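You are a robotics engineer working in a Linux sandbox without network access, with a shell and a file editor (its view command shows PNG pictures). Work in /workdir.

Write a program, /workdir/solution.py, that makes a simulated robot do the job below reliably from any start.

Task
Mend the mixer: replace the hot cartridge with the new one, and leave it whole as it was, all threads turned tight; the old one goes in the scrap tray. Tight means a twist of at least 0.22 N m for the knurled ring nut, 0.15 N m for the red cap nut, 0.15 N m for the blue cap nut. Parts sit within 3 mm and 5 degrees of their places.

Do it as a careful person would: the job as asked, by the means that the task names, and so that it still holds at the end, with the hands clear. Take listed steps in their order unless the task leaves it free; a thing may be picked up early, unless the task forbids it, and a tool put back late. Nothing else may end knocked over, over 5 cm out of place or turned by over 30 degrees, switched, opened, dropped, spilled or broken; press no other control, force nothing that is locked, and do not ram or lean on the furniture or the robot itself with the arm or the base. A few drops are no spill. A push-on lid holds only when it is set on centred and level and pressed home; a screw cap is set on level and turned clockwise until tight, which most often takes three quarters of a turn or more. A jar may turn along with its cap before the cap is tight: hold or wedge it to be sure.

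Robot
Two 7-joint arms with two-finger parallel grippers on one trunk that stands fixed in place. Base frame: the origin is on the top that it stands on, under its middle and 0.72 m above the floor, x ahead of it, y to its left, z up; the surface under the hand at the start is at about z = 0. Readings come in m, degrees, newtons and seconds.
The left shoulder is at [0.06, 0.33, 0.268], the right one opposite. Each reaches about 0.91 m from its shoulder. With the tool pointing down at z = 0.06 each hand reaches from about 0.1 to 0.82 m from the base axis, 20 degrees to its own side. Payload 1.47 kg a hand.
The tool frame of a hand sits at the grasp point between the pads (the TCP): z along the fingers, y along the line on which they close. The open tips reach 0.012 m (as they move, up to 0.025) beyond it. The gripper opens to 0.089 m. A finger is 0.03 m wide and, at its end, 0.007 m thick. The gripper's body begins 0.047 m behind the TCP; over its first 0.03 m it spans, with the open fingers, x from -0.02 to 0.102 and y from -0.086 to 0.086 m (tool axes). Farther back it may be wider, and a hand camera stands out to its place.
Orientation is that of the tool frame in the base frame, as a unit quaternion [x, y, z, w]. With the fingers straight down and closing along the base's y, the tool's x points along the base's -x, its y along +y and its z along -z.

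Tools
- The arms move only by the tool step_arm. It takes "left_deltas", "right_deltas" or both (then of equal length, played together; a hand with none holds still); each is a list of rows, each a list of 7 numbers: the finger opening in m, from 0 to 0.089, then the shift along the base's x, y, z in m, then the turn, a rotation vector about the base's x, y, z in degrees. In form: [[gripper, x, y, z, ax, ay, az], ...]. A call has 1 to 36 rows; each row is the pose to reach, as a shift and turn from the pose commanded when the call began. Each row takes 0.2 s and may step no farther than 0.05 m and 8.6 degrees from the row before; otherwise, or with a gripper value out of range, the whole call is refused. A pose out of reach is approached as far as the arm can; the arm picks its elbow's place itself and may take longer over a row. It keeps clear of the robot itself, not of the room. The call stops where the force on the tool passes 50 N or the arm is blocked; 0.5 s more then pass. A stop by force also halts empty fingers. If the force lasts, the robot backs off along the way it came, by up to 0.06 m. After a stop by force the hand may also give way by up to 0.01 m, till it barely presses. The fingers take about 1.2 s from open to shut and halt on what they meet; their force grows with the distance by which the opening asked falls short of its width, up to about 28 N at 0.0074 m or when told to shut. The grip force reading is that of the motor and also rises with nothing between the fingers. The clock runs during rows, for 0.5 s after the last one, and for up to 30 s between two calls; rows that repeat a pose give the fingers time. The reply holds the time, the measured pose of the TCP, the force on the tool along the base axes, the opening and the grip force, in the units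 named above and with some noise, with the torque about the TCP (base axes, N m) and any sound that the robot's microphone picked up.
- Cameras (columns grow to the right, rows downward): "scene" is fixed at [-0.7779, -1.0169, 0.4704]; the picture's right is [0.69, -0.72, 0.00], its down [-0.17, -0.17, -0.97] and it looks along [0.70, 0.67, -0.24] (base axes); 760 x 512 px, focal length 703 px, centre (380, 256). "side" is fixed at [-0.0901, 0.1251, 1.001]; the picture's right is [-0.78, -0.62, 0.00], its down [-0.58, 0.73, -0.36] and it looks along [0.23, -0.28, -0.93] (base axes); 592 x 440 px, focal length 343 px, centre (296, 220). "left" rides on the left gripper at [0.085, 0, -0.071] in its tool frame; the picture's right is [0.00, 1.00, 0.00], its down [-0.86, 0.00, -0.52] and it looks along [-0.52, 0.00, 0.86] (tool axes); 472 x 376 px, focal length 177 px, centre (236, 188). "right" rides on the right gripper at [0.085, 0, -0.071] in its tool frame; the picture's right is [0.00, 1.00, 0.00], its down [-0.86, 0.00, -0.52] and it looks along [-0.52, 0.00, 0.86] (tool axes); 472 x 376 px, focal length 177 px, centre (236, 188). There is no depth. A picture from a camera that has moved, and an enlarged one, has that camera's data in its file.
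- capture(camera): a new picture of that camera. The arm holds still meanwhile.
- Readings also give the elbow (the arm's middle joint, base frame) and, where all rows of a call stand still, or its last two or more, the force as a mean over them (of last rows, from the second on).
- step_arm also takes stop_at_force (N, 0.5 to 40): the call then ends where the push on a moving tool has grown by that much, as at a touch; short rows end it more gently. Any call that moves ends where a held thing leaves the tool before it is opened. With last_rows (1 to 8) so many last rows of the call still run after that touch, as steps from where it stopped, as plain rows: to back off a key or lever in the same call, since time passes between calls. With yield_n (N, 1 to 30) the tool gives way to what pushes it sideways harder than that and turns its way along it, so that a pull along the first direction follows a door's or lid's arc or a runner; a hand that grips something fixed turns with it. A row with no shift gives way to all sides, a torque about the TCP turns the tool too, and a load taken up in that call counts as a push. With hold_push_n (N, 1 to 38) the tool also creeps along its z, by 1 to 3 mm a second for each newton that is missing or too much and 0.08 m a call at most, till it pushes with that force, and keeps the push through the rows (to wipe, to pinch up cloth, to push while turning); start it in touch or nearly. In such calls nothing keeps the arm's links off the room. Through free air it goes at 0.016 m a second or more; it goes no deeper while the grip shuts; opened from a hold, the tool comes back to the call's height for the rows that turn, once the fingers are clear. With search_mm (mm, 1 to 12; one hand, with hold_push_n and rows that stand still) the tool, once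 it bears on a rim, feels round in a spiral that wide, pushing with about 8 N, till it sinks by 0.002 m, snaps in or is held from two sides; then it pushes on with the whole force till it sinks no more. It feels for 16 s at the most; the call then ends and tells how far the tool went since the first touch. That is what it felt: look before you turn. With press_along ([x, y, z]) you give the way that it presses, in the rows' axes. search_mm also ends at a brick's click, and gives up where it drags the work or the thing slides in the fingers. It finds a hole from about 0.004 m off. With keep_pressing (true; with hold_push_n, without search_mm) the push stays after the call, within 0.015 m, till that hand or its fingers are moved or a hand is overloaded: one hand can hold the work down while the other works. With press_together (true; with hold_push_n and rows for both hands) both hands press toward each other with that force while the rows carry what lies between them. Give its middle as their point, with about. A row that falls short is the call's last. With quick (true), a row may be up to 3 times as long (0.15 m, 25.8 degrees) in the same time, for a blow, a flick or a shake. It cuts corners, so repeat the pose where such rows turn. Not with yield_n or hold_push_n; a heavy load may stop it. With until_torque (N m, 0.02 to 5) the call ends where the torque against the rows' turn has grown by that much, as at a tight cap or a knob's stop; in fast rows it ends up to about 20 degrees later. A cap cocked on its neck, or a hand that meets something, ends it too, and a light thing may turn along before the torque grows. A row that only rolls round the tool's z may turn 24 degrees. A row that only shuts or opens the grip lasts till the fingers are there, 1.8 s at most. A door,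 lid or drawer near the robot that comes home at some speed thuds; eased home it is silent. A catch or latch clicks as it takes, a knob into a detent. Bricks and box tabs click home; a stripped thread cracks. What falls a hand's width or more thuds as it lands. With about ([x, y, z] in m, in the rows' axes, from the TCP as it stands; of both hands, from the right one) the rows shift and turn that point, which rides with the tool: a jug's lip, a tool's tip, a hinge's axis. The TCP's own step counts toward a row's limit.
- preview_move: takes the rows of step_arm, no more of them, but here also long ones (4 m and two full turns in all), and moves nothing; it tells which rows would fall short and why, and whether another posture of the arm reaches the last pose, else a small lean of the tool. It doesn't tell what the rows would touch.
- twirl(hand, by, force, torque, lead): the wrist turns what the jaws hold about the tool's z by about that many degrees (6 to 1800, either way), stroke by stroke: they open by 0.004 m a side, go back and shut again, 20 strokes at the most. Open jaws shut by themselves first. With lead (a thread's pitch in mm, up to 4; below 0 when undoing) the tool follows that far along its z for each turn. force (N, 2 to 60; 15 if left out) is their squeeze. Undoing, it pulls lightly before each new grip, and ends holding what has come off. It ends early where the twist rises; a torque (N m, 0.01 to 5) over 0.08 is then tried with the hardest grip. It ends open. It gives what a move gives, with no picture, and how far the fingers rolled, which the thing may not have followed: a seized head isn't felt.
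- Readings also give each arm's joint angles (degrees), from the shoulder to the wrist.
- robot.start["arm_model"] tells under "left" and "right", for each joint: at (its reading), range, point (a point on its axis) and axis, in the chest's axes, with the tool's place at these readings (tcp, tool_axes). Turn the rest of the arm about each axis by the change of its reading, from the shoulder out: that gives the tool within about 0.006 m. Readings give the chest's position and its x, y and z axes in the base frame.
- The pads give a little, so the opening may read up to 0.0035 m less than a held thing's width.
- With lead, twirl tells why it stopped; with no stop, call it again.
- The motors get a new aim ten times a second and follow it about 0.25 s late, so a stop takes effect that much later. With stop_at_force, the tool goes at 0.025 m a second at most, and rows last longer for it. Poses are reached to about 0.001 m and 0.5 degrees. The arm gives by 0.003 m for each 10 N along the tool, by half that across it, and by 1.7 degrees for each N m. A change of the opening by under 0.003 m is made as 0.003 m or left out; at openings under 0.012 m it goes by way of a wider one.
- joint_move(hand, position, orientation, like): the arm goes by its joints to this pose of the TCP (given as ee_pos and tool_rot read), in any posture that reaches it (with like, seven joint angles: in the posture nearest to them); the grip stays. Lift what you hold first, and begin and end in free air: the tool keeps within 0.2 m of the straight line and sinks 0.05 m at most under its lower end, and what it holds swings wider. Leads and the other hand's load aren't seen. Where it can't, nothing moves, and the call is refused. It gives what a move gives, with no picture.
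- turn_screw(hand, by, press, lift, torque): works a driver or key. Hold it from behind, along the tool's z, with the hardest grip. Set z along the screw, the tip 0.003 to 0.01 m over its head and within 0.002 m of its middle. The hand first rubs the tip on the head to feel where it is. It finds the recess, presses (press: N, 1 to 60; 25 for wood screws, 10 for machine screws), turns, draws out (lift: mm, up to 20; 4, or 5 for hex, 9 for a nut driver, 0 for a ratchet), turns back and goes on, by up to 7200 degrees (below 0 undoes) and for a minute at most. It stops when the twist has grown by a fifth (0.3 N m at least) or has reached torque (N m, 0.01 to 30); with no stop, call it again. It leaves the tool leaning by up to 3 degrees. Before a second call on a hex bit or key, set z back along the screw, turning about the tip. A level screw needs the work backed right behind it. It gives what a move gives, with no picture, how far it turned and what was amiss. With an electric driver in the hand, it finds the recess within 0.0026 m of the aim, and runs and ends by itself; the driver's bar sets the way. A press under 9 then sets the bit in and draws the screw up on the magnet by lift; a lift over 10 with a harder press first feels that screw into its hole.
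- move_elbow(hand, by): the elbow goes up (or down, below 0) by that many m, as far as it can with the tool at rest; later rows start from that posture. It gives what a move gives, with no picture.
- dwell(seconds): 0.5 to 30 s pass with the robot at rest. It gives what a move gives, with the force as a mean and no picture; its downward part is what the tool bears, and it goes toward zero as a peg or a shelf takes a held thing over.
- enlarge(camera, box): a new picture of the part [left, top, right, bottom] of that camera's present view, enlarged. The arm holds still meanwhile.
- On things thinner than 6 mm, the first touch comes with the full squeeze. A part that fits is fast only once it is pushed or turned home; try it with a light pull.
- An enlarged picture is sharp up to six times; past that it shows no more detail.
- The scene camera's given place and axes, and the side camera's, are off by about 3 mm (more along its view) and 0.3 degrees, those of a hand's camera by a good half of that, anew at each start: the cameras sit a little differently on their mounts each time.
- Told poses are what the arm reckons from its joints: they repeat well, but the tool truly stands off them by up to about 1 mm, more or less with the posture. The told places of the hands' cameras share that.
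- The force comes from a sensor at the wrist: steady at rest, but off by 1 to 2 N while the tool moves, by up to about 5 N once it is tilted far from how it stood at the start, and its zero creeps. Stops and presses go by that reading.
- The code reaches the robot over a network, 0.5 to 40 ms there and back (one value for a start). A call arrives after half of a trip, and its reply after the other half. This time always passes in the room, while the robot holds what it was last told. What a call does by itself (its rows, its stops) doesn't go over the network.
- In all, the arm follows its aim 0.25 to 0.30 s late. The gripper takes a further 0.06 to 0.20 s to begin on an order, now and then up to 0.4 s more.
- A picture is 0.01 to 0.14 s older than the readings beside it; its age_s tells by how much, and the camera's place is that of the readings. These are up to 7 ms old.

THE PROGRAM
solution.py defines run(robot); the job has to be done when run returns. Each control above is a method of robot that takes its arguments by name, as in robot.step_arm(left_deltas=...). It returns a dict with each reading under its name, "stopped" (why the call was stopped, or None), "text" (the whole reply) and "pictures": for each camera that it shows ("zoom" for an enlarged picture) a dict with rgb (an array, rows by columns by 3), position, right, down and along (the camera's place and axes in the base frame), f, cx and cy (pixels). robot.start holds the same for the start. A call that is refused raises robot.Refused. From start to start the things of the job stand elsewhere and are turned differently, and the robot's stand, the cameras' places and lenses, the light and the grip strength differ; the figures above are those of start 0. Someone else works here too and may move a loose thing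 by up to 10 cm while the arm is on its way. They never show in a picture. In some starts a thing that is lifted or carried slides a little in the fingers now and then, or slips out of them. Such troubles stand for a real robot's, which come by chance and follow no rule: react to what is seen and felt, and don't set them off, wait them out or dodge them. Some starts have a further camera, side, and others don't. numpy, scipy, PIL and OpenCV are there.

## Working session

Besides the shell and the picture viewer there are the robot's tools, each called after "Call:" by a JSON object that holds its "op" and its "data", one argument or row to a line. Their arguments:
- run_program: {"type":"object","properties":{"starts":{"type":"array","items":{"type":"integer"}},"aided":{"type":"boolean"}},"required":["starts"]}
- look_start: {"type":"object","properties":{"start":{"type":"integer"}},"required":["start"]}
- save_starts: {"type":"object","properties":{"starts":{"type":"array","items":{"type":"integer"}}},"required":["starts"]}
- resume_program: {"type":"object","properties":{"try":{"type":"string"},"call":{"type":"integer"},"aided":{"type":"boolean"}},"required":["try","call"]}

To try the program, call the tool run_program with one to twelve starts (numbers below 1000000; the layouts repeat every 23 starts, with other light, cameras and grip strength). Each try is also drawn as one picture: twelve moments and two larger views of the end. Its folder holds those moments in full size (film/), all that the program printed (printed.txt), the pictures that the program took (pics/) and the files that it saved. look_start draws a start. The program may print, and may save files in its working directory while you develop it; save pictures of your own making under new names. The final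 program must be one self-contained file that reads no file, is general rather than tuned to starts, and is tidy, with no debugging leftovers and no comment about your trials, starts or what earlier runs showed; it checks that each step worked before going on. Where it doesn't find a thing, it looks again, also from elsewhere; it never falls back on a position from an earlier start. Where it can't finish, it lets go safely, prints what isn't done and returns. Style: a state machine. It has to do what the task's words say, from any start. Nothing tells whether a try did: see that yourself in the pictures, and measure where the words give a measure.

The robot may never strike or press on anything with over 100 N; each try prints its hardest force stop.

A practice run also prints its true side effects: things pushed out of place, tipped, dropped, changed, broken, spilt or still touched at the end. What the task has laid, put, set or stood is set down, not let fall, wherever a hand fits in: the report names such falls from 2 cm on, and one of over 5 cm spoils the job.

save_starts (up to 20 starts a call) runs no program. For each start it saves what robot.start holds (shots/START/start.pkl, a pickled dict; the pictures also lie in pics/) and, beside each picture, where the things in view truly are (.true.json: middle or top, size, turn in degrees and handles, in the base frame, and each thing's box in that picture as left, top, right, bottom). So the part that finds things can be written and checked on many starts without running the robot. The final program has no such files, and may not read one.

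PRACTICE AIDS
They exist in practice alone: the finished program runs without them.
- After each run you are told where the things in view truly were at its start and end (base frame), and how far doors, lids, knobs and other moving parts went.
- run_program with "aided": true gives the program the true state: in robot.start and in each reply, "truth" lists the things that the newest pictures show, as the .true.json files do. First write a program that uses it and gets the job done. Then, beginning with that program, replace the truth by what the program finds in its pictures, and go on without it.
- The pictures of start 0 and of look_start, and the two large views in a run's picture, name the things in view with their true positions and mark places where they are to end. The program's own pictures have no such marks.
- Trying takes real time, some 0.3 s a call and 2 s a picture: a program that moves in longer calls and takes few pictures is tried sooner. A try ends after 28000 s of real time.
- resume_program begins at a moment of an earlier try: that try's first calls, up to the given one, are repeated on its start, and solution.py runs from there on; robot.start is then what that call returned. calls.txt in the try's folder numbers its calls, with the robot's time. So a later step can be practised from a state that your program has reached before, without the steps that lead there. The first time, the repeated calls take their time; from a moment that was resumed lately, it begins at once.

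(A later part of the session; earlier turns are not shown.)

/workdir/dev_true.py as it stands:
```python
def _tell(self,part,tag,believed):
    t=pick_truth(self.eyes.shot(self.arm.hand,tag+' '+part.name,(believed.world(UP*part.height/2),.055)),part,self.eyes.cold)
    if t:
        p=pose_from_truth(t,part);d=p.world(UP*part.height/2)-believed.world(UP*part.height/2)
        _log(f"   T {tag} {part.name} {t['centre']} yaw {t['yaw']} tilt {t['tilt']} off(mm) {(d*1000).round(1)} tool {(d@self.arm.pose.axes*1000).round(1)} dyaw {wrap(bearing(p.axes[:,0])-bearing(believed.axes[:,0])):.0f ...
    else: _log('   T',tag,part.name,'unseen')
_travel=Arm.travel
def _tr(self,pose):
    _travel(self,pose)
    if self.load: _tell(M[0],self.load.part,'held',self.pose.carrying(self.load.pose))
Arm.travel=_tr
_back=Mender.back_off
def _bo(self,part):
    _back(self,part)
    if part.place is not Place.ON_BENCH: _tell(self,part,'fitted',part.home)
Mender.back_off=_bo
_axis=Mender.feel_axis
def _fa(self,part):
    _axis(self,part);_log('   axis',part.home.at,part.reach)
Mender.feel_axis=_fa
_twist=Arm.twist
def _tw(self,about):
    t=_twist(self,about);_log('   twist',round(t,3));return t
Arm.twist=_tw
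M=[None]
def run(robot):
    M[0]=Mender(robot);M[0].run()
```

```bash
cd /workdir; grep -E '^@|   E |^!!' runs/036_start156/log.txt | sed -E 's/\[ +/[/g; s/ +/ /g' | cut -c1-230 | head -16; cat ck.py; cat mc.py | head -30
```

```text
@ survey new cartridge call 0 t=0.0 cpu=0
 E survey ['[0.0655 0.2245 0. ] x0.2 z[0. 0. 1.]', '[0.2373 -0.1483 0. ] x0.1 z[0. 0. 1.]', '[0.2942 0.2876 0. ] x-13.3 z[0. 0. 1.]', '[0.237 0.449 0. ] x0.6 z[0. 0. 1.]'] score 0.66 
 E locate new cartridge [0.212 0.3787 0.01 ] x-27.4 z[-1. -0.03 0. ] score 0.64 TRUE [0.172, 0.378, 0.01] yaw -88.0 tilt 90 err [1. -0.2 0. ]
 E spot new cartridge [0.212 0.3787 0.01 ] x-27.4 z[-1. -0.03 0. ] score 0.64 TRUE [0.172, 0.378, 0.01] yaw -88.0 tilt 90 err [1. -0.2 0. ]
 E locate new cartridge [0.1858 -0.2206 0.014 ] x-117.8 z[-0.02 1. 0. ] score 0.10 TRUE [0.172, 0.378, 0.01] yaw -88.0 tilt 90 err [13.1 -559.6 4. ]
 E locate new cartridge [0.1886 -0.0836 0.014 ] x59.3 z[-0.03 -1. 0. ] score 0.09 TRUE [0.172, 0.378, 0.01] yaw -88.0 tilt 90 err [15.3 -500.6 4. ]
 E locate new cartridge [0.2779 -0.0944 0.014 ] x-36.9 z[-0.99 0.14 0. ] score 0.12 TRUE [0.172, 0.378, 0.01] yaw -88.0 tilt 90 err [67.2 -467. 4. ]
 E locate new cartridge [0.1882 -0.0932 0.014 ] x157.3 z[0.99 0.11 0. ] score 0.12 TRUE [0.172, 0.378, 0.01] yaw -88.0 tilt 90 err [55. -467. 4.]
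 E locate new cartridge [0.1468 -0.0864 0.014 ] x151.9 z[1. 0.01 0. ] score 0.08 TRUE [0.172, 0.378, 0.01] yaw -88.0 tilt 90 err [13.8 -463.9 4. ]
 E spot new cartridge [0.1882 -0.0932 0.014 ] x157.3 z[0.99 0.11 0. ] score 0.12 TRUE [0.172, 0.378, 0.01] yaw -88.0 tilt 90 err [55. -467. 4.]
 E mixer red cap nut [0.0648 0.2226 0. ] x0.1 z[0. 0. 1.] score 0.78 TRUE [0.065, 0.225, 0.106] yaw -90.0 tilt 0 err [0.5 -0.5 -8. ]
@ pick_up new cartridge call 30 t=34.6 cpu=17
 E locate new cartridge [0.2135 0.3792 0.01 ] x-27.0 z[-1. -0.03 0. ] score 0.60 TRUE [0.172, 0.378, 0.01] yaw -88.0 tilt 90 err [2.5 0. 0. ]
@ pick_up new cartridge call 37 t=50.4 cpu=20
@ make_room new cartridge call 37 t=50.4 cpu=21
!! MAKE_ROOM: neither hand gets at the new cartridge
exec(open('mc.py').read().split("if __name__")[0])
for k in range(23):
    m=setup(k);T=things(k);t=T['new cartridge'];new=m.parts[-1];c=vec(t['centre'])
    t0=time.time();out=[]
    if t['tilt']<20: poses=[standing(c-UP*.039)]
    else: poses=[laid(new,m.eyes.floor(c),vec(1,0,0),t['yaw']+d,90) for d in (0,180)]
    for pose in poses:
        m.note(new,Place.ON_BENCH,pose);a=m.picker(new)
        out.append((a and a.hand,a and m.plan_pick(new,a,pose).use.name,bool(m.stands_ready(new))))
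    print(k,m.worker.hand,c,t['tilt'],t['yaw'],out,round(time.time()-t0,1),flush=True)
"""How often can a fallen part be got at?"""
import pickle,json,glob,time,sys,os,cv2
import numpy as np;np.set_printoptions(precision=3,suppress=True,linewidth=200)
for f in sorted(glob.glob('src/[a-g]_*.py')): exec(compile(open(f).read(),f,'exec'))
def things(k):
    T={}
    for j in (k+23,k):
        for f in glob.glob(f'shots/{j}/pics/*.true.json'):
            for t in json.load(open(f))['things']: T[t['name']]=t
    return T
class Kin:
    class Refused(Exception): pass
    def __init__(s,k): s.start=pickle.load(open(f'shots/{k}/start.pkl','rb'))
def setup(k):
    R=Kin(k);m=Mender(R);T=things(k);ty=T['scrap tray']['centre'][1];mixer=standing(vec(.065,ty+.375,0))
    m.tray=standing(vec(.235,ty,0));L=T['leaflet'];y=L['yaw']+90;rack=standing(vec(.235,ty+.6,0))
    m.leaflet=standing(vec(L['centre'][:2],0)-heading(y)*.0985,y)
    m.rig.solids.update(tray=tray_solids(m.tray),leaflet=leaflet_solids(m.leaflet),rack=rack_solids(rack))
    m.place_mixer(mixer);mid=mixer.world(vec(0,-.075,0))
    near,m.worker=sorted(m.rig.arms.values(),key=lambda arm:length(shoulder(arm.hand)-mid));m.arm=m.worker
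    m.eyes.floors={'plate':(standing(mid),PLATE_SIZE),'tray':(m.tray,vec(TRAY_SIZE[:2],TRAY_FLOOR)),'rack':(rack,RACK_SIZE)}
    m.eyes.bare_spots=lambda:np.array([(x,y,0) for x in np.arange(.16,.44,.02) for y in np.arange(-.6,.6,.02) if abs(y-mid[1])<.6])
    m.rig.reading=dict(m.rig.reading)
    for a in m.rig.arms.values():
        q=solve_postures(a.hand,[ready_pose(a)])[0][0] if a is m.worker else vec(BEHIND,0);p=tool_pose(a.hand,q);a.stowed=a is not m.worker;a.aim=p
        m.rig.reading.update({a.hand+'_ee_pos':p.at,a.hand+'_tool_rot':Rotation.from_matrix(p.axes).as_quat(),a.hand+'_joint angles':q})
    m.plan_work();m.mid=mid;return m
def skin(p):
    pts=[circle(UP*z,p.radius if z<=CARTRIDGE_BODY or p.width==2*p.radius else .004,12) for z in np.linspace(0,p.height,7)]
    if p.rod: pts.append(line((0,0,.009),(p.rod,0,.009)))
```

```bash
cd /workdir && for s in 142 143 144 152; do echo == $s; grep -E '^!!|   E (locate|spot|end_on) shroud' runs/036_start$s/log.txt | sed -E 's/\[ +/[/g; s/ +/ /g; s/ x-?[0-9.]+ z/ z/; s/ err.*//' | cut -c1-125 | awk '/DROP shroud/{f=1} f' | grep -E 'shroud' | head -14; done
```

```text
== 142
!! DROP shroud at [0.0888 0.032 0.1267] stride 0.04
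!! SET_DOWN: the shroud slipped from the fingers
 E locate shroud [-0.0955 -0.2183 0.023 ] z[-0.01 1. 0. ] score 0.39 TRUE [0.065, 0.075, 0.062] yaw -90.0 tilt 0
 E locate shroud [-0.096 -0.1731 0.023 ] z[-0.01 1. 0. ] score 0.39 TRUE [0.065, 0.075, 0.062] yaw -90.0 tilt 0
 E locate shroud [-0.0965 -0.0486 0.023 ] z[-0.01 1. 0. ] score 0.43 TRUE [0.065, 0.075, 0.062] yaw -90.0 tilt 0
 E locate shroud [-0.0782 -0.1053 0.023 ] z[0. 1. -0.] score 0.41 TRUE [0.065, 0.075, 0.062] yaw -90.0 tilt 0
 E locate shroud [-0.0909 -0.0381 0.023 ] z[1. -0.06 0. ] score 0.38 TRUE [0.065, 0.075, 0.062] yaw -90.0 tilt 0
 E spot shroud [-0.0965 -0.0486 0.023 ] z[-0.01 1. 0. ] score 0.43 TRUE [0.065, 0.075, 0.062] yaw -90.0 tilt 0
 E locate shroud [0.118 0.0702 0.031 ] z[-0.01 1. 0. ] score 0.50 TRUE [0.065, 0.075, 0.062] yaw -90.0 tilt 0
 E locate shroud [0.1068 0.0245 0.031 ] z[1. 0.01 0. ] score 0.47 TRUE [0.065, 0.075, 0.062] yaw -90.0 tilt 0
 E locate shroud [0.0988 0.0514 0.008 ] z[-0. 0. 1.] score 0.13 TRUE [0.065, 0.075, 0.062] yaw -90.0 tilt 0
 E locate shroud [0.0903 0.0245 0.031 ] z[1. 0.01 0. ] score 0.37 TRUE [0.065, 0.075, 0.062] yaw -90.0 tilt 0
 E locate shroud [0.3007 -0.0879 0.023 ] z[0.13 0.99 0. ] score 0.49 TRUE [0.305, -0.07, 0.023] yaw 173.0 tilt 90
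 E spot shroud [0.118 0.0702 0.031 ] z[-0.01 1. 0. ] score 0.50 TRUE [0.065, 0.075, 0.062] yaw -90.0 tilt 0
== 143
!! DROP shroud at [0.1098 -0.0589 0.1576] stride 0.04
!! SET_DOWN: the shroud slipped from the fingers
 E locate shroud [0.1048 -0.108 0.031 ] z[1. 0. 0.] score 0.62 TRUE [0.065, -0.225, 0.062] yaw -90.0 tilt 0
 E spot shroud [0.1048 -0.108 0.031 ] z[1. 0. 0.] score 0.62 TRUE [0.065, -0.225, 0.062] yaw -90.0 tilt 0
 E locate shroud [0.1008 -0.0727 0.031 ] z[1. 0.01 0. ] score 0.59 TRUE [0.259, -0.024, 0.028] yaw -108.0 tilt 135
 E locate shroud [0.1008 -0.1182 0.031 ] z[1. -0. -0.] score 0.34 TRUE [0.065, -0.225, 0.062] yaw -90.0 tilt 0
 E locate shroud [0.1008 -0.0417 0.031 ] z[1. 0.01 0. ] score 0.63 TRUE [0.259, -0.024, 0.028] yaw -108.0 tilt 135
 E spot shroud [0.1008 -0.0417 0.031 ] z[1. 0.01 0. ] score 0.63 TRUE [0.259, -0.024, 0.028] yaw -108.0 tilt 135
 E locate shroud [0.1006 -0.1046 0.031 ] z[1. -0.02 -0. ] score 0.54 TRUE [0.065, -0.225, 0.062] yaw -90.0 tilt 0
 E locate shroud [0.1006 -0.035 0.031 ] z[1. 0. 0.] score 0.60 TRUE [0.259, -0.024, 0.028] yaw -108.0 tilt 135
 E locate shroud [0.0731 -0.0159 0.031 ] z[0.15 -0.99 0. ] score 0.42 TRUE [0.259, -0.024, 0.028] yaw -108.0 tilt 135
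 E locate shroud [0.1111 -0.0465 0.031 ] z[0. 1. 0.] score 0.52 TRUE [0.259, -0.024, 0.028] yaw -108.0 tilt 135
 E locate shroud [0.1353 -0.0984 0.023 ] z[1. 0.01 0. ] score 0.28 TRUE [0.259, -0.024, 0.028] yaw -108.0 tilt 135
 E spot shroud [0.1006 -0.035 0.031 ] z[1. 0. 0.] score 0.60 TRUE [0.259, -0.024, 0.028] yaw -108.0 tilt 135
== 144
== 152
!! DROP shroud at [0.1089 0.1534 0.1527] stride 0.04
!! FIT: the shroud slipped from the fingers
!! LIFT_OFF: the fingers did not close on the shroud
 E locate shroud [0.084 0.1774 0.008 ] z[0. 0. 1.] score 0.07 TRUE [0.065, 0.075, 0.062] yaw -90.0 tilt 0
 E locate shroud [0.1257 0.1905 0.031 ] z[-1. 0.02 0. ] score 0.36 TRUE [0.065, 0.075, 0.062] yaw -90.0 tilt 0
 E locate shroud [0.0944 0.1199 0.031 ] z[-1. 0.1 0. ] score 0.09 TRUE [0.065, 0.075, 0.062] yaw -90.0 tilt 0
 E locate shroud [-0.0798 0.2429 0.023 ] z[-0. -1. 0.] score 0.52 TRUE [0.065, 0.075, 0.062] yaw -90.0 tilt 0
 E locate shroud [-0.097 0.1289 0.023 ] z[1. -0.05 0. ] score 0.28 TRUE [0.065, 0.075, 0.062] yaw -90.0 tilt 0
 E spot shroud [-0.0798 0.2429 0.023 ] z[-0. -1. 0.] score 0.52 TRUE [0.065, 0.075, 0.062] yaw -90.0 tilt 0
 E locate shroud [0.2441 0.2303 0.023 ] z[0.99 0.13 0. ] score 0.57 TRUE [0.258, 0.236, 0.023] yaw -79.0 tilt 90
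 E locate shroud [0.1052 0.2606 0.031 ] z[1. 0.03 0. ] score 0.44 TRUE [0.258, 0.236, 0.023] yaw -79.0 tilt 90
 E locate shroud [0.1472 0.215 0.031 ] z[-1. -0.09 0. ] score 0.33 TRUE [0.258, 0.236, 0.023] yaw -79.0 tilt 90
 E locate shroud [0.0885 0.3281 0.023 ] z[1. -0.08 0. ] score 0.41 TRUE [0.258, 0.236, 0.023] yaw -79.0 tilt 90
 E locate shroud [0.067 0.1357 0.031 ] z[1. -0.05 0. ] score 0.04 TRUE [0.065, 0.075, 0.062] yaw -90.0 tilt 0
```

```bash
cd /workdir && ls && wc -l src/*.py && cat mk.sh && cat ed.py
```

```text
a.log
b.log
ck.py
data.py
dev.py
dev2.py
dev_drop.py
dev_eyes.py
dev_flip.py
dev_true.py
dev_weak.py
ds.py
e1.py
e2.py
e3.py
ed.py
exp_base.py
eyes_true.py
geo.py
kin.py
last.sh
lib.py
mc.py
mc2.py
mk.sh
mont.py
off.py
ov.py
pics
pr.sh
runs
shots
sim.log
sim.py
simall.sh
sm.sh
solution.py
src
start0
summ.py
t1.py
t2.py
t3.py
t4.py
t5.py
t6.py
t7.py
t8.py
t9.py
top.log
topview.py
tv1.py
tv2.py
tv3.py
tv4.py
tv5.py
tv6.py
tv7.py
tv8.py
v
vb.py
vr.py
   135 src/a_geometry.py
   153 src/b_model.py
   347 src/c_arm.py
   269 src/d_parts.py
   274 src/e_vision.py
   176 src/f_eyes.py
   757 src/g_mender.py
  2111 total
#!/bin/bash
# mk.sh true|eyes|final [extra files]
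cd /workdir; m=$1; shift
case $m in
 true) cat src/[a-d]_*.py eyes_true.py src/g_mender.py dev2.py dev_true.py "$@";;
 eyes) cat src/[a-g]_*.py dev2.py dev_eyes.py "$@";;
 final) cat src/[a-g]_*.py;;
esac > solution.py
def sub(f,a,b,n=1):
    s=open(f).read();assert s.count(a)>=1,(f,a[:60]);open(f,'w').write(s.replace(a,b) if n==0 else s.replace(a,b,n))
def between(f,a,b,new):
    s=open(f).read();i=s.index(a);j=s.index(b,i);open(f,'w').write(s[:i]+new+s[j:])
G='src/a_geometry.py';B='src/b_model.py';A='src/c_arm.py';P='src/d_parts.py';V='src/e_vision.py';M='src/g_mender.py'
```

```bash
cd /workdir && cat src/a_geometry.py src/b_model.py
```

```text
"""Mend the mixer: swap the hot cartridge and put every part back as it was.

The program is a state machine (class Mender, at the end). Under it lie, in this order: geometry,
a model of the arms and of the bench to plan clear moves with, the arm's moves, and vision.
Lengths are in m, angles in degrees, forces in N; places are in the robot's base frame.
"""
import enum
from contextlib import contextmanager
from dataclasses import dataclass, replace
from functools import partial
from itertools import compress, product

import cv2
import numpy as np
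from scipy.spatial.transform import Rotation

# ---------------------------------------------------------------------------------- geometry

UP = np.array([0.0, 0.0, 1.0])


def vec(*parts):
    return np.hstack(parts).astype(float)


def length(v):
    return np.linalg.norm(v, axis=-1)


def unit(v):
    return v / length(v)[..., None]


def heading(yaw):
    """The level unit vector at this angle from the base's x."""
    return vec(np.cos(np.radians(yaw)), np.sin(np.radians(yaw)), 0)


def bearing(v):
    return np.degrees(np.arctan2(v[..., 1], v[..., 0]))


def wrap(angle):
    return (angle + 180.0) % 360.0 - 180.0


def turn(rotation_vector):
    return Rotation.from_rotvec(rotation_vector, degrees=True).as_matrix()


def turn_between(start, end):
    """The rotation vector that takes one orientation to another."""
    return Rotation.from_matrix(end @ np.swapaxes(start, -1, -2)).as_rotvec(degrees=True)


def attitude(yaw, tilt=0.0):
    """Fingers down, the camera's side toward yaw, and the hand leaning to that side by tilt."""
    return turn(UP * yaw) @ np.diag([1.0, -1.0, -1.0]) @ turn(vec(0, -tilt, 0))


@dataclass(frozen=True)
class Pose:
    at: np.ndarray
    axes: np.ndarray

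    def moved(self, shift):
        return Pose(self.at + shift, self.axes)

    def raised(self, height):
        return self.moved(UP * height)

    def turned(self, rotation_vector, about):
        rotation = turn(rotation_vector)
        return Pose(about + rotation @ (self.at - about), rotation @ self.axes)

    def toward(self, other, share):
        rotation = turn(turn_between(self.axes, other.axes) * share)
        return Pose(self.at + (other.at - self.at) * share, rotation @ self.axes)

    def apart(self, other):
        """How far off another pose is, with a degree counted as a millimetre."""
        return np.hypot(length(other.at - self.at), length(turn_between(self.axes, other.axes)) / 1000)

    def world(self, local):
        return self.at + local @ self.axes.T

    def local(self, world):
        return (world - self.at) @ self.axes

    def carrying(self, other):
        """The pose of something that has the other pose in this frame."""
        return Pose(self.world(other.at), self.axes @ other.axes)

    def inverse(self):
        return Pose(-self.at @ self.axes, self.axes.T)


def stacked(poses):
    return np.array([pose.at for pose in poses]), np.array([pose.axes for pose in poses])


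class Cylinder:
    def __init__(self, start, end, radius):
        self.middle, self.axis = (start + end) / 2, unit(end - start)
        self.half, self.radius = length(end - start) / 2, radius

    def distance(self, points):
        offset = points - self.middle
        along = offset @ self.axis
        side = length(offset - along[..., None] * self.axis) - self.radius
        end = np.abs(along) - self.half
        outside = np.hypot(np.maximum(side, 0), np.maximum(end, 0))
        return outside + np.minimum(np.maximum(side, end), 0)


class Block:
    """A convex solid, given by a point on each face and that face's outward direction."""

    def __init__(self, faces):
        self.normals = unit(np.array([normal for _, normal in faces], float))
        self.levels = np.sum(self.normals * np.array([point for point, _ in faces]), axis=1)

    def distance(self, points):
        return np.max(points @ self.normals.T - self.levels, axis=-1)


def box(middle, size, yaw=0.0):
    return Block([(middle + sign * axis * extent / 2, sign * axis)
                  for axis, extent in zip(turn(UP * yaw).T, size) for sign in (-1, 1)])


def post(place, radius, top):
    return Cylinder(vec(place[:2], -0.05), vec(place[:2], top), radius)


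# ---------------------------------------------------------------------------- the robot's body

SIDE = {"left": -1, "right": 1}
LINK_OFFSETS = np.array([[0, 0, 0], [0, 0, 0], [0, 0, .293], [.0525, 0, 0], [-.0775, 0, .3425],
                         [0, 0, 0], [-.076, 0, .097]])
FLANGE_TO_TCP, FINGER_WIDTH = 0.15, 0.03
CAMERA_MOUNT = vec(.085, 0, -.071)
JOINT_LOW = np.array([-167, -108, -167, 8, -167, -87, -167.0])
JOINT_HIGH = np.array([167, 110, 167, 173, 167, 170, 167.0])
LINK_BALLS = {  # joint: balls (x, y, z, radius) that cover the link which it turns, on the right arm
    0: [(0, 0, -.06, .05), (0, 0, 0, .054)],
    1: [(0, .07, 0, .05), (0, .07, .07, .05), (0, .03, .13, .05), (0, 0, .18, .048)],
    2: [(0, -.015, -.06, .048), (0, -.05, -.02, .048), (.0525, -.065, 0, .048)],
    3: [(0, 0, 0, .048), (-.06, 0, .015, .048), (-.0775, 0, .07, .046), (-.0775, 0, .13, .044),
        (-.0775, 0, .19, .042)],
    4: [(0, -.025, -.11, .042), (0, -.065, -.06, .038), (0, -.065, 0, .04), (0, 0, 0, .042)],
    5: [(-.038, 0, 0, .042), (-.076, 0, -.02, .042), (-.076, 0, .03, .042), (-.076, 0, .075, .04)],
}
POLE = [Cylinder(vec(0, 0, .05), vec(-.2, 0, .77), .027), box(vec(-.17, 0, .82), (.2, .16, .2))]
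FEET = [post(vec(0, 0), .052, .06), box(vec(-.018, 0, .098), (.186, .052, .022)),
        post(vec(.06, .33), .064, .012), post(vec(.06, -.33), .064, .012)]


def shoulder(hand):
    return vec(.06, -.33 * SIDE[hand], .268)


def column(hand):
    """The post that an arm stands on, with the berth that the robot gives it."""
    return [post(shoulder(hand) + shift, .046, .2) for shift in (0, vec(.017, -.006 * SIDE[hand], 0))]


def link_frames(hand, postures):
    """For each joint and then the tool: its places and axes in these postures."""
    angles = np.radians(np.atleast_2d(postures))
    at = np.tile(shoulder(hand), (len(angles), 1))
    axes = np.tile(np.eye(3), (len(angles), 1, 1))
    frames = []
    for joint, offset in enumerate(LINK_OFFSETS):
        at = at + axes @ offset
        axes = axes @ Rotation.from_rotvec(angles[:, [joint]] * joint_axis(hand, joint)).as_matrix()
        frames.append((at, axes))
    return frames + [(at + axes @ (UP * FLANGE_TO_TCP), axes @ np.diag([-1.0, -1.0, 1.0]))]


def joint_axis(hand, joint):
    return vec(0, 1, 0) if joint % 2 else UP * SIDE[hand]


def tool_pose(hand, posture):
    at, axes = link_frames(hand, posture)[-1]
    return Pose(at[0], axes[0])


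def solve_postures(hand, poses, seeds=None):
    """Elbow-up joint angles for each of the poses, and which of the poses they do reach."""
    goal_at, goal_axes = stacked(poses)
    if seeds is None:
        way = bearing(goal_at - goal_axes[:, :, 2] * .25 - shoulder(hand))
        seeds = np.tile([0, 5, 0, 110, 0, 65, 0.0], (len(poses), 1))
        seeds[:, 0] = SIDE[hand] * way
        seeds[:, 6] = SIDE[hand] * wrap(way - bearing(goal_axes[:, :, 1]) - 90)
    postures = np.clip(seeds * np.ones((len(poses), 1)), JOINT_LOW, JOINT_HIGH)
    ease = np.tile([1, 1, .15, 1, 1, 1, 1], (len(poses), 1))
    for _ in range(40):
        frames = link_frames(hand, postures)
        at, axes = frames[-1]
        miss = np.hstack([goal_at - at, .3 * np.radians(turn_between(axes, goal_axes))])
        if length(miss).max() < 2e-5:
            break
        jacobian = np.empty((len(poses), 6, 7))
        for joint, (origin, frame) in enumerate(frames[:7]):
            axis = frame @ joint_axis(hand, joint)
            jacobian[:, :, joint] = np.hstack([np.cross(axis, at - origin), .3 * axis])
        jacobian *= ease[:, None, :]
        normal = jacobian @ jacobian.transpose(0, 2, 1) + 2e-5 * np.eye(6)
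        step = (jacobian.transpose(0, 2, 1) @ np.linalg.solve(normal, miss[..., None]))[..., 0]
        step = np.degrees(step * ease)
        wanted = postures + step / np.maximum(1, np.abs(step).max(axis=1, keepdims=True) / 15)
        postures = np.clip(wanted, JOINT_LOW, JOINT_HIGH)
        ease[wanted != postures] *= .5
    return postures, length(miss) < 2e-4


def tip_reach(opening):
    """How far the finger tips stand out beyond the TCP."""
    return np.sqrt(.055 ** 2 - (opening / 2 - .009) ** 2) - .030


def grip_pose(point, yaw, tilt, width, shift=0.0):
    """The pose in which the edge of the finger tips, shift from its middle, lies at the point."""
    axes = attitude(yaw, tilt)
    return Pose(point - axes @ vec(shift, 0, tip_reach(width)), axes)


def view_pose(point, yaw, slant, distance):
    """A pose from which the hand's camera sees a point from the side of yaw, slant off the upright."""
    axes = attitude(yaw, max(0, slant - 30))
    camera = point + distance * (heading(yaw) * np.sin(np.radians(slant)) + UP * np.cos(np.radians(slant)))
    return Pose(camera - axes @ CAMERA_MOUNT, axes)


def finger_balls(opening):
    tip, half = tip_reach(opening), opening / 2
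    balls = []
    for side in (-1, 1):
        for x in np.linspace(-.0125, .0125, 5):
            balls += [(x, side * (half + .0035), tip - back, .0035) for back in (.0035, .009)]
        for x in (-.01, 0, .01):
            balls += [(x, side * (half + .007), tip - back, .007) for back in (.017, .028, .04)]
    return np.array(balls)


def palm_balls(opening):
    tip, half = tip_reach(opening), opening / 2
    knuckle = vec(0, half + .036, tip - .075)
    balls = [(.091, 0, -.085, .019), (.072, 0, -.1, .013), (.05, 0, -.118, .013)]
    balls += [(-.045, y, z, .014) for y in (-.012, .012) for z in (-.09, -.11)]
    for side in (-1, 1):
        for start in (vec(0, half + .016, tip - .045), vec(0, .035, -.09)):
            balls += [vec(point * (1, side, 1), .011) for point in np.linspace(start, knuckle, 4)]
        for z, thick, wide in ((-.06, .016, .038), (-.085, .018, .037), (-.11, .021, .034), (-.137, .023, .03)):
            balls += [(x * thick, side * y * wide, z, .014) for x, y in ((1, .3), (.6, 1), (-.6, 1), (-1, .3))]
    return np.array(balls)


def placed(balls, at, axes):
    """Balls that ride on a frame, for each of that frame's places."""
    centres = at[:, None, :] + balls[:, :3] @ axes.transpose(0, 2, 1)
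    return np.concatenate([centres, np.broadcast_to(balls[:, 3:], centres.shape[:2] + (1,))], axis=2)


def arm_balls(hand, frames, joints):
    mirror = vec(1, SIDE[hand], 1, 1)
    return np.concatenate([placed(np.array(LINK_BALLS[j]) * mirror, *frames[j]) for j in joints], axis=1)


class Balls:
    def __init__(self, balls):
        self.balls = balls

    def distance(self, points):
        centres = self.balls[:, :3]
        square = np.sum(points ** 2, -1)[..., None] - 2 * points @ centres.T + np.sum(centres ** 2, -1)
        return np.min(np.sqrt(np.maximum(square, 0)) - self.balls[:, 3], axis=-1)


def gap(balls, solids):
    """The least distance between any of the balls and any of the solids, for each set of balls."""
    gaps = [np.min(solid.distance(balls[..., :3]) - balls[..., 3], axis=-1) for solid in solids]
    return np.min(gaps + [np.ones(balls.shape[:-2])], axis=0)
```

```bash
cd /workdir && cat src/c_arm.py
```

```text
# ------------------------------------------------------------------------------ the arms' moves

WIDE_OPEN = 0.089
MAX_ROWS = 36
ROW_TURN = 8.4
FINGER_ROOM, PALM_ROOM, LINK_ROOM, BODY_ROOM = .001, .005, .02, .021
TRAVEL_ROOM, AMPLE_SLACK = .018, .012
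JOINT_PLAY = 1.0
TUCKED = vec(-45, 0, 125, 0, 100)       # joints 2 to 6, with the hand drawn in and up
MOST_PUSH, SIDE_GIVE = 36.0, .00025     # N; m for each N


class Setback(Exception):
    """A step has not gone as it should."""


class Declined(Setback):
    """The robot has refused a call."""


class Slipped(Setback):
    """What the hand held has left it."""


class Rig:
    """The robot, its newest readings, and the solids that stand in its way, by name."""

    def __init__(self, robot):
        self.robot, self.reading = robot, robot.start
        self.solids = {"table": [Block([(vec(0, 0, 0), UP)])], "robot's feet": FEET}
        self.arms = {hand: Arm(self, hand) for hand in SIDE}
        self.dice = np.random.default_rng(0)

    def call(self, control, **arguments):
        try:
            return getattr(self.robot, control)(**arguments)
        except self.robot.Refused as refusal:
            raise Declined(f"{control} was refused: {refusal}") from refusal

    def move(self, control, **arguments):
        self.reading = self.call(control, **arguments)
        return self.reading["stopped"]


class Arm:
    def __init__(self, rig, hand):
        self.rig, self.hand = rig, hand
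        self.grip = WIDE_OPEN
        self.load = None
        self.stowed = False
        self.shunned = []       # poses that it has failed to get to
        self.aim = self.pose    # the pose last commanded, from which rows count

    def read(self, name):
        return np.array(self.rig.reading[f"{self.hand}_{name}"], float)

    @property
    def pose(self):
        return Pose(self.read("ee_pos"), Rotation.from_quat(self.read("tool_rot")).as_matrix())

    @property
    def posture(self):
        return self.read("joint angles")

    @property
    def opening(self):
        return float(np.clip(self.read("opening"), 0, WIDE_OPEN))

    @property
    def force(self):
        return self.read("ft_force")

    @property
    def other(self):
        return self.rig.arms["left" if self.hand == "right" else "right"]

    def twist(self, about):
        """The torque on the tool about the upright line through a point."""
        return self.read("moment")[2] + np.cross(self.pose.at - about, self.force)[2]

    def balls(self):
        frames = link_frames(self.hand, self.posture)
        tool = np.vstack([finger_balls(self.opening), palm_balls(self.opening)])
        return np.vstack([arm_balls(self.hand, frames, LINK_BALLS)[0], placed(tool, *frames[-1])[0][::3]])

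    # Planning

    def obstacles(self, ignore, room):
        """The things on the bench and the robot's body, with the other arm unless that will make way."""
        things = [solid for name, solids in self.rig.solids.items() if name not in ignore for solid in solids]
        other = self.other.balls()[:None if room or self.other.stowed else 2]
        return things, POLE + column("left") + column("right") + [Balls(other)]

    def hand_slack(self, at, axes, opening, ignore=(), room=0.0):
        """How much more room than it needs the hand has in each pose: below 0 it is too near."""
        things, body = self.obstacles(ignore, room)
        tips = finger_balls(opening)
        if self.load and room:
            tips = np.vstack([tips, self.load.part.balls(self.load.pose)])
        fingers, palm = placed(tips, at, axes), placed(palm_balls(opening), at, axes)
        return np.min([gap(fingers, things) - max(FINGER_ROOM, room), gap(palm, things) - max(PALM_ROOM, room),
                       gap(np.hstack([fingers[:, ::3], palm]), body) - BODY_ROOM - room / 2], axis=0)

    def link_slack(self, postures, opening, ignore=(), room=0.0):
        """The same for the links of the arm in each posture."""
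        things, body = self.obstacles(ignore, room)
        frames = link_frames(self.hand, postures)
        links, own = arm_balls(self.hand, frames, (2, 3, 4, 5)), arm_balls(self.hand, frames, (0, 1))
        outer = np.hstack([placed(palm_balls(opening), *frames[-1]), links[:, -8:]])
        folded = length(outer[:, :, None, :3] - own[:, None, :, :3]) - outer[:, :, None, 3] - own[:, None, :, 3]
        return np.min([gap(links, things) - LINK_ROOM, gap(links, body) - BODY_ROOM - room / 2,
                       folded.min(axis=(1, 2)) - BODY_ROOM], axis=0)

    def slack(self, postures, opening, room=0.0):
        return np.minimum(self.hand_slack(*link_frames(self.hand, postures)[-1], opening, room=room),
                          self.link_slack(postures, opening, room=room))

    def slack_along(self, ways, opening, ignore=(), room=0.0):
        """The least slack on each of several ways (lists of poses), and the posture at each one's start.

        Joints need some play too, a degree of which counts as a millimetre.
        """
        slack, postures = np.ones(len(ways)), np.zeros((len(ways), 7))
        for check_links in (False, True):
            for step in reversed(range(len(ways[0]))):
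                left = np.flatnonzero(slack >= 0)
                poses = [ways[k][step] for k in left]
                if not poses:
                    break
                if check_links:
                    postures[left], reached = solve_postures(self.hand, poses)
                    play = np.minimum(postures[left] - JOINT_LOW, JOINT_HIGH - postures[left]).min(axis=1)
                    found = np.minimum(np.where(reached, (play - JOINT_PLAY) / 1000, -1),
                                       self.link_slack(postures[left], opening, ignore, room))
                else:
                    found = self.hand_slack(*stacked(poses), opening, ignore, room)
                slack[left] = np.minimum(slack[left], found)
        return slack, postures

    def easiest(self, ways, opening, costs=0.0, roomy=False):
        """The number of the way that has ample room and is quickest to get to, or None.

        With roomy, a way has to start where there is room to travel.
        """
        slack, postures = self.slack_along(ways, opening)
        slack[[any(way[-1].apart(pose) < .015 for pose in self.shunned) for way in ways]] = -1
        if roomy and slack.max() >= 0:
            slack[slack >= 0] = np.minimum(slack[slack >= 0], self.slack(postures[slack >= 0], opening, TRAVEL_ROOM))
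        effort = length(postures - self.posture) / 30000 + costs
        merit = np.where(slack >= 0, np.minimum(slack, AMPLE_SLACK) - effort, -np.inf)
        return int(np.argmax(merit)) if slack.max() >= 0 else None

    def route(self, goal):
        """Postures that lead to the goal, clear of everything. A load is kept as low as it can be."""
        ends = link_frames(self.hand, np.array([self.posture, goal]))[-1][0]
        for headroom in (.025, .08, 1) if self.load else (1,):
            way = self.route_under(ends[:, 2].max() + headroom, goal)
            if way:
                return way
        raise Setback(f"the {self.hand} arm finds no clear way")

    def route_under(self, ceiling, goal):
        start, dice = self.posture, self.rig.dice
        least = min(0, *self.slack(np.array([start, goal]), self.opening, room=TRAVEL_ROOM)) - .002

        def low(postures):
            return link_frames(self.hand, postures)[-1][0][:, 2] < ceiling

        def clear(a, b):
            steps = np.linspace(a, b, int(np.abs(a - b).max() / 2.5) + 2)
            return low(steps).all() and self.slack(steps, self.opening, room=TRAVEL_ROOM).min() >= least

        if clear(start, goal):
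            return [goal]
        from_start, from_goal = [], []
        for spread, tuck in ((6, 0), (10, 0), (14, 0), (6, .5), (3, 1), (20, 0), (30, .3), (45, 0)):
            vias = start + (goal - start) * dice.uniform(0, 1, (1500, 1))
            vias[:, 1:6] += (TUCKED - vias[:, 1:6]) * tuck
            vias = np.clip(vias + dice.normal(0, spread, vias.shape), JOINT_LOW, JOINT_HIGH)
            vias = vias[low(vias)][:200]
            vias = vias[self.slack(vias, self.opening, room=1.5 * TRAVEL_ROOM) >= 0] if len(vias) else []
            for via in sorted(vias, key=lambda v: length(v - start) + length(v - goal))[:15]:
                out, back = clear(start, via), clear(via, goal)
                if out and back:
                    return [via, goal]
                for other in (from_goal if out else from_start if back else [])[-4:]:
                    if clear(via, other):
                        return [via, other, goal] if out else [other, via, goal]
                if out or back:
                    (from_start if out else from_goal).append(via)
        return None

    def legs(self, start, end):
        """The way between two postures, cut into legs along which the tool goes nearly straight."""
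        track = link_frames(self.hand, np.linspace(start, end, 13))[-1][0]
        bow = length(track - np.linspace(track[0], track[-1], 13)).max()
        sag = min(track[0, 2], track[-1, 2]) - track[:, 2].min()
        if bow < .12 and sag < .025 and np.abs(end - start).max() < 150:
            return [end]
        middle = (start + end) / 2
        return self.legs(start, middle) + self.legs(middle, end)

    # Moving

    def move(self, control, **arguments):
        stopped = self.rig.move(control, **arguments)
        if self.load and ("left the tool" in (stopped or "") or not self.holds(self.load.width)):
            self.aim = self.pose
            raise Slipped(f"the {self.load.part.name} slipped from the fingers")
        return stopped

    @contextmanager
    def attempt(self, pose):
        """Wraps the steps that lead to a pose, so that another one is chosen if they go wrong."""
        try:
            yield
        except Setback:
            self.shunned.append(pose)
            raise

    def holds(self, width):
        return width - min(.0045, width / 2) < self.opening < width + .003

    def take_posture(self, goal):
        """Goes through free air to a posture, or at least to the pose that the tool has in it."""
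        for _ in range(6):
            way = []
            for via in self.route(goal):
                way += self.legs(way[-1] if way else self.posture, via)
            while way:
                posture = way.pop(0)
                if not self.swing(posture):
                    if np.abs(posture - self.posture).max() > 40:
                        way[:0] = [(self.posture + posture) / 2, posture]
                        continue
                    self.trace(posture)
                if way and np.abs(posture - self.posture).max() > 20:
                    break
            else:
                return
        raise Setback(f"the {self.hand} arm does not get through")

    def swing(self, posture):
        """Moves the joints straight to a posture. Near its own body the robot declines to."""
        pose = tool_pose(self.hand, posture)
        try:
            stopped = self.move("joint_move", hand=self.hand, position=pose.at.tolist(), like=posture.tolist(),
                                orientation=Rotation.from_matrix(pose.axes).as_quat().tolist())
        except Declined:
            return False
        self.aim = self.pose if stopped else pose
        if stopped:
            raise Setback(stopped)
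        return True

    def trace(self, posture):
        """Takes the tool along the way that it would go if the joints went straight to a posture."""
        poses = [self.aim]
        for step in np.linspace(self.posture, posture, 4)[1:]:
            poses += self.line(poses[-1], tool_pose(self.hand, step), .035)
        stopped = self.play([(pose, self.grip) for pose in poses[1:]])
        if stopped:
            raise Setback(stopped)

    def travel(self, pose):
        """Goes through free air to a pose."""
        postures, reached = solve_postures(self.hand, [pose])
        if not reached[0]:
            raise Setback(f"the {self.hand} arm does not reach there")
        self.take_posture(postures[0])

    def rows(self, steps, about=None):
        """The rows of step_arm for steps of (pose, opening)."""
        start = self.aim
        point = start.local(start.at if about is None else about)
        return [vec(opening, pose.world(point) - start.world(point), turn_between(start.axes, pose.axes)).tolist()
                for pose, opening in steps]

    def play(self, steps, about=None, **options):
        """Runs through the steps in one call. Tells why it stopped, or None."""
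        options[f"{self.hand}_deltas"] = self.rows(steps, about)
        if about is not None:
            options["about"] = (about - self.aim.at).tolist()
        track = [self.aim] + [pose for pose, _ in steps]
        stopped = self.move("step_arm", **options)
        self.aim, self.grip = steps[-1]
        if stopped and "row's line" in stopped:
            track = [a.toward(b, share) for a, b in zip(track, track[1:]) for share in np.linspace(0, 1, 11)]
            self.aim = min(track, key=self.pose.apart)
        elif stopped or "hold_push_n" in options or self.pose.apart(self.aim) > .012 and length(self.force) < 5:
            self.aim = self.pose
        return stopped

    def line(self, start, end, stride):
        count = max(length(end.at - start.at) / stride, length(turn_between(start.axes, end.axes)) / ROW_TURN)
        count = max(1, int(np.ceil(count)))
        return [start.toward(end, (k + 1) / count) for k in range(count)]

    def glide(self, pose, stride=.025, **options):
        """Goes straight to a pose, stride a row. Tells why it stopped, or None."""
        poses = self.line(self.aim, pose, stride)
        for first in range(0, len(poses), MAX_ROWS):
            stopped = self.play([(p, self.grip) for p in poses[first:first + MAX_ROWS]], **options)
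            if stopped:
                return stopped
        return None

    def go(self, pose, stride=.025):
        """Goes straight to a pose, with nothing expected in the way."""
        if self.glide(pose, stride) or self.pose.apart(pose) > .004:
            raise Setback(f"the {self.hand} hand did not get where it was sent")

    def feel_toward(self, pose, force=4):
        """Creeps toward a pose until the hand bears on something. Tells how far short of it that is."""
        stops = []
        while len(stops) < 6 and self.glide(pose, .004, stop_at_force=force):
            stops.append(self.pose.at)
            if len(stops) > 1 and length(stops[-1] - stops[-2]) < .001:
                break
        return length(pose.at - self.pose.at)

    def work(self, step, done):
        """Works something tight along step by step, keeping to the line but giving way to what pushes the hand aside.

        Goes on until done(gain of the last step, push) or the greatest push. Tells whether it is done.
        """
        way, rest, start, finished = unit(step), self.force, self.pose.at, False
        for _ in range(24):
            before = self.pose.at
            aside = (self.force - rest) * SIDE_GIVE + (start - before) * .7
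            self.play([(self.aim.moved(step + aside - way * (aside @ way)), self.grip)] * 3)
            push = (rest - self.force) @ way
            finished = done((self.pose.at - before) @ way, push)
            if finished or push > MOST_PUSH:
                break
        self.play([(self.pose, self.grip)] * 2)
        return finished

        self.grip = opening
        self.move("step_arm", **{f"{self.hand}_deltas": [[opening, 0, 0, 0, 0, 0, 0]]})

    def let_go(self, opening):
        self.load = None
        self.set_grip(opening)
```

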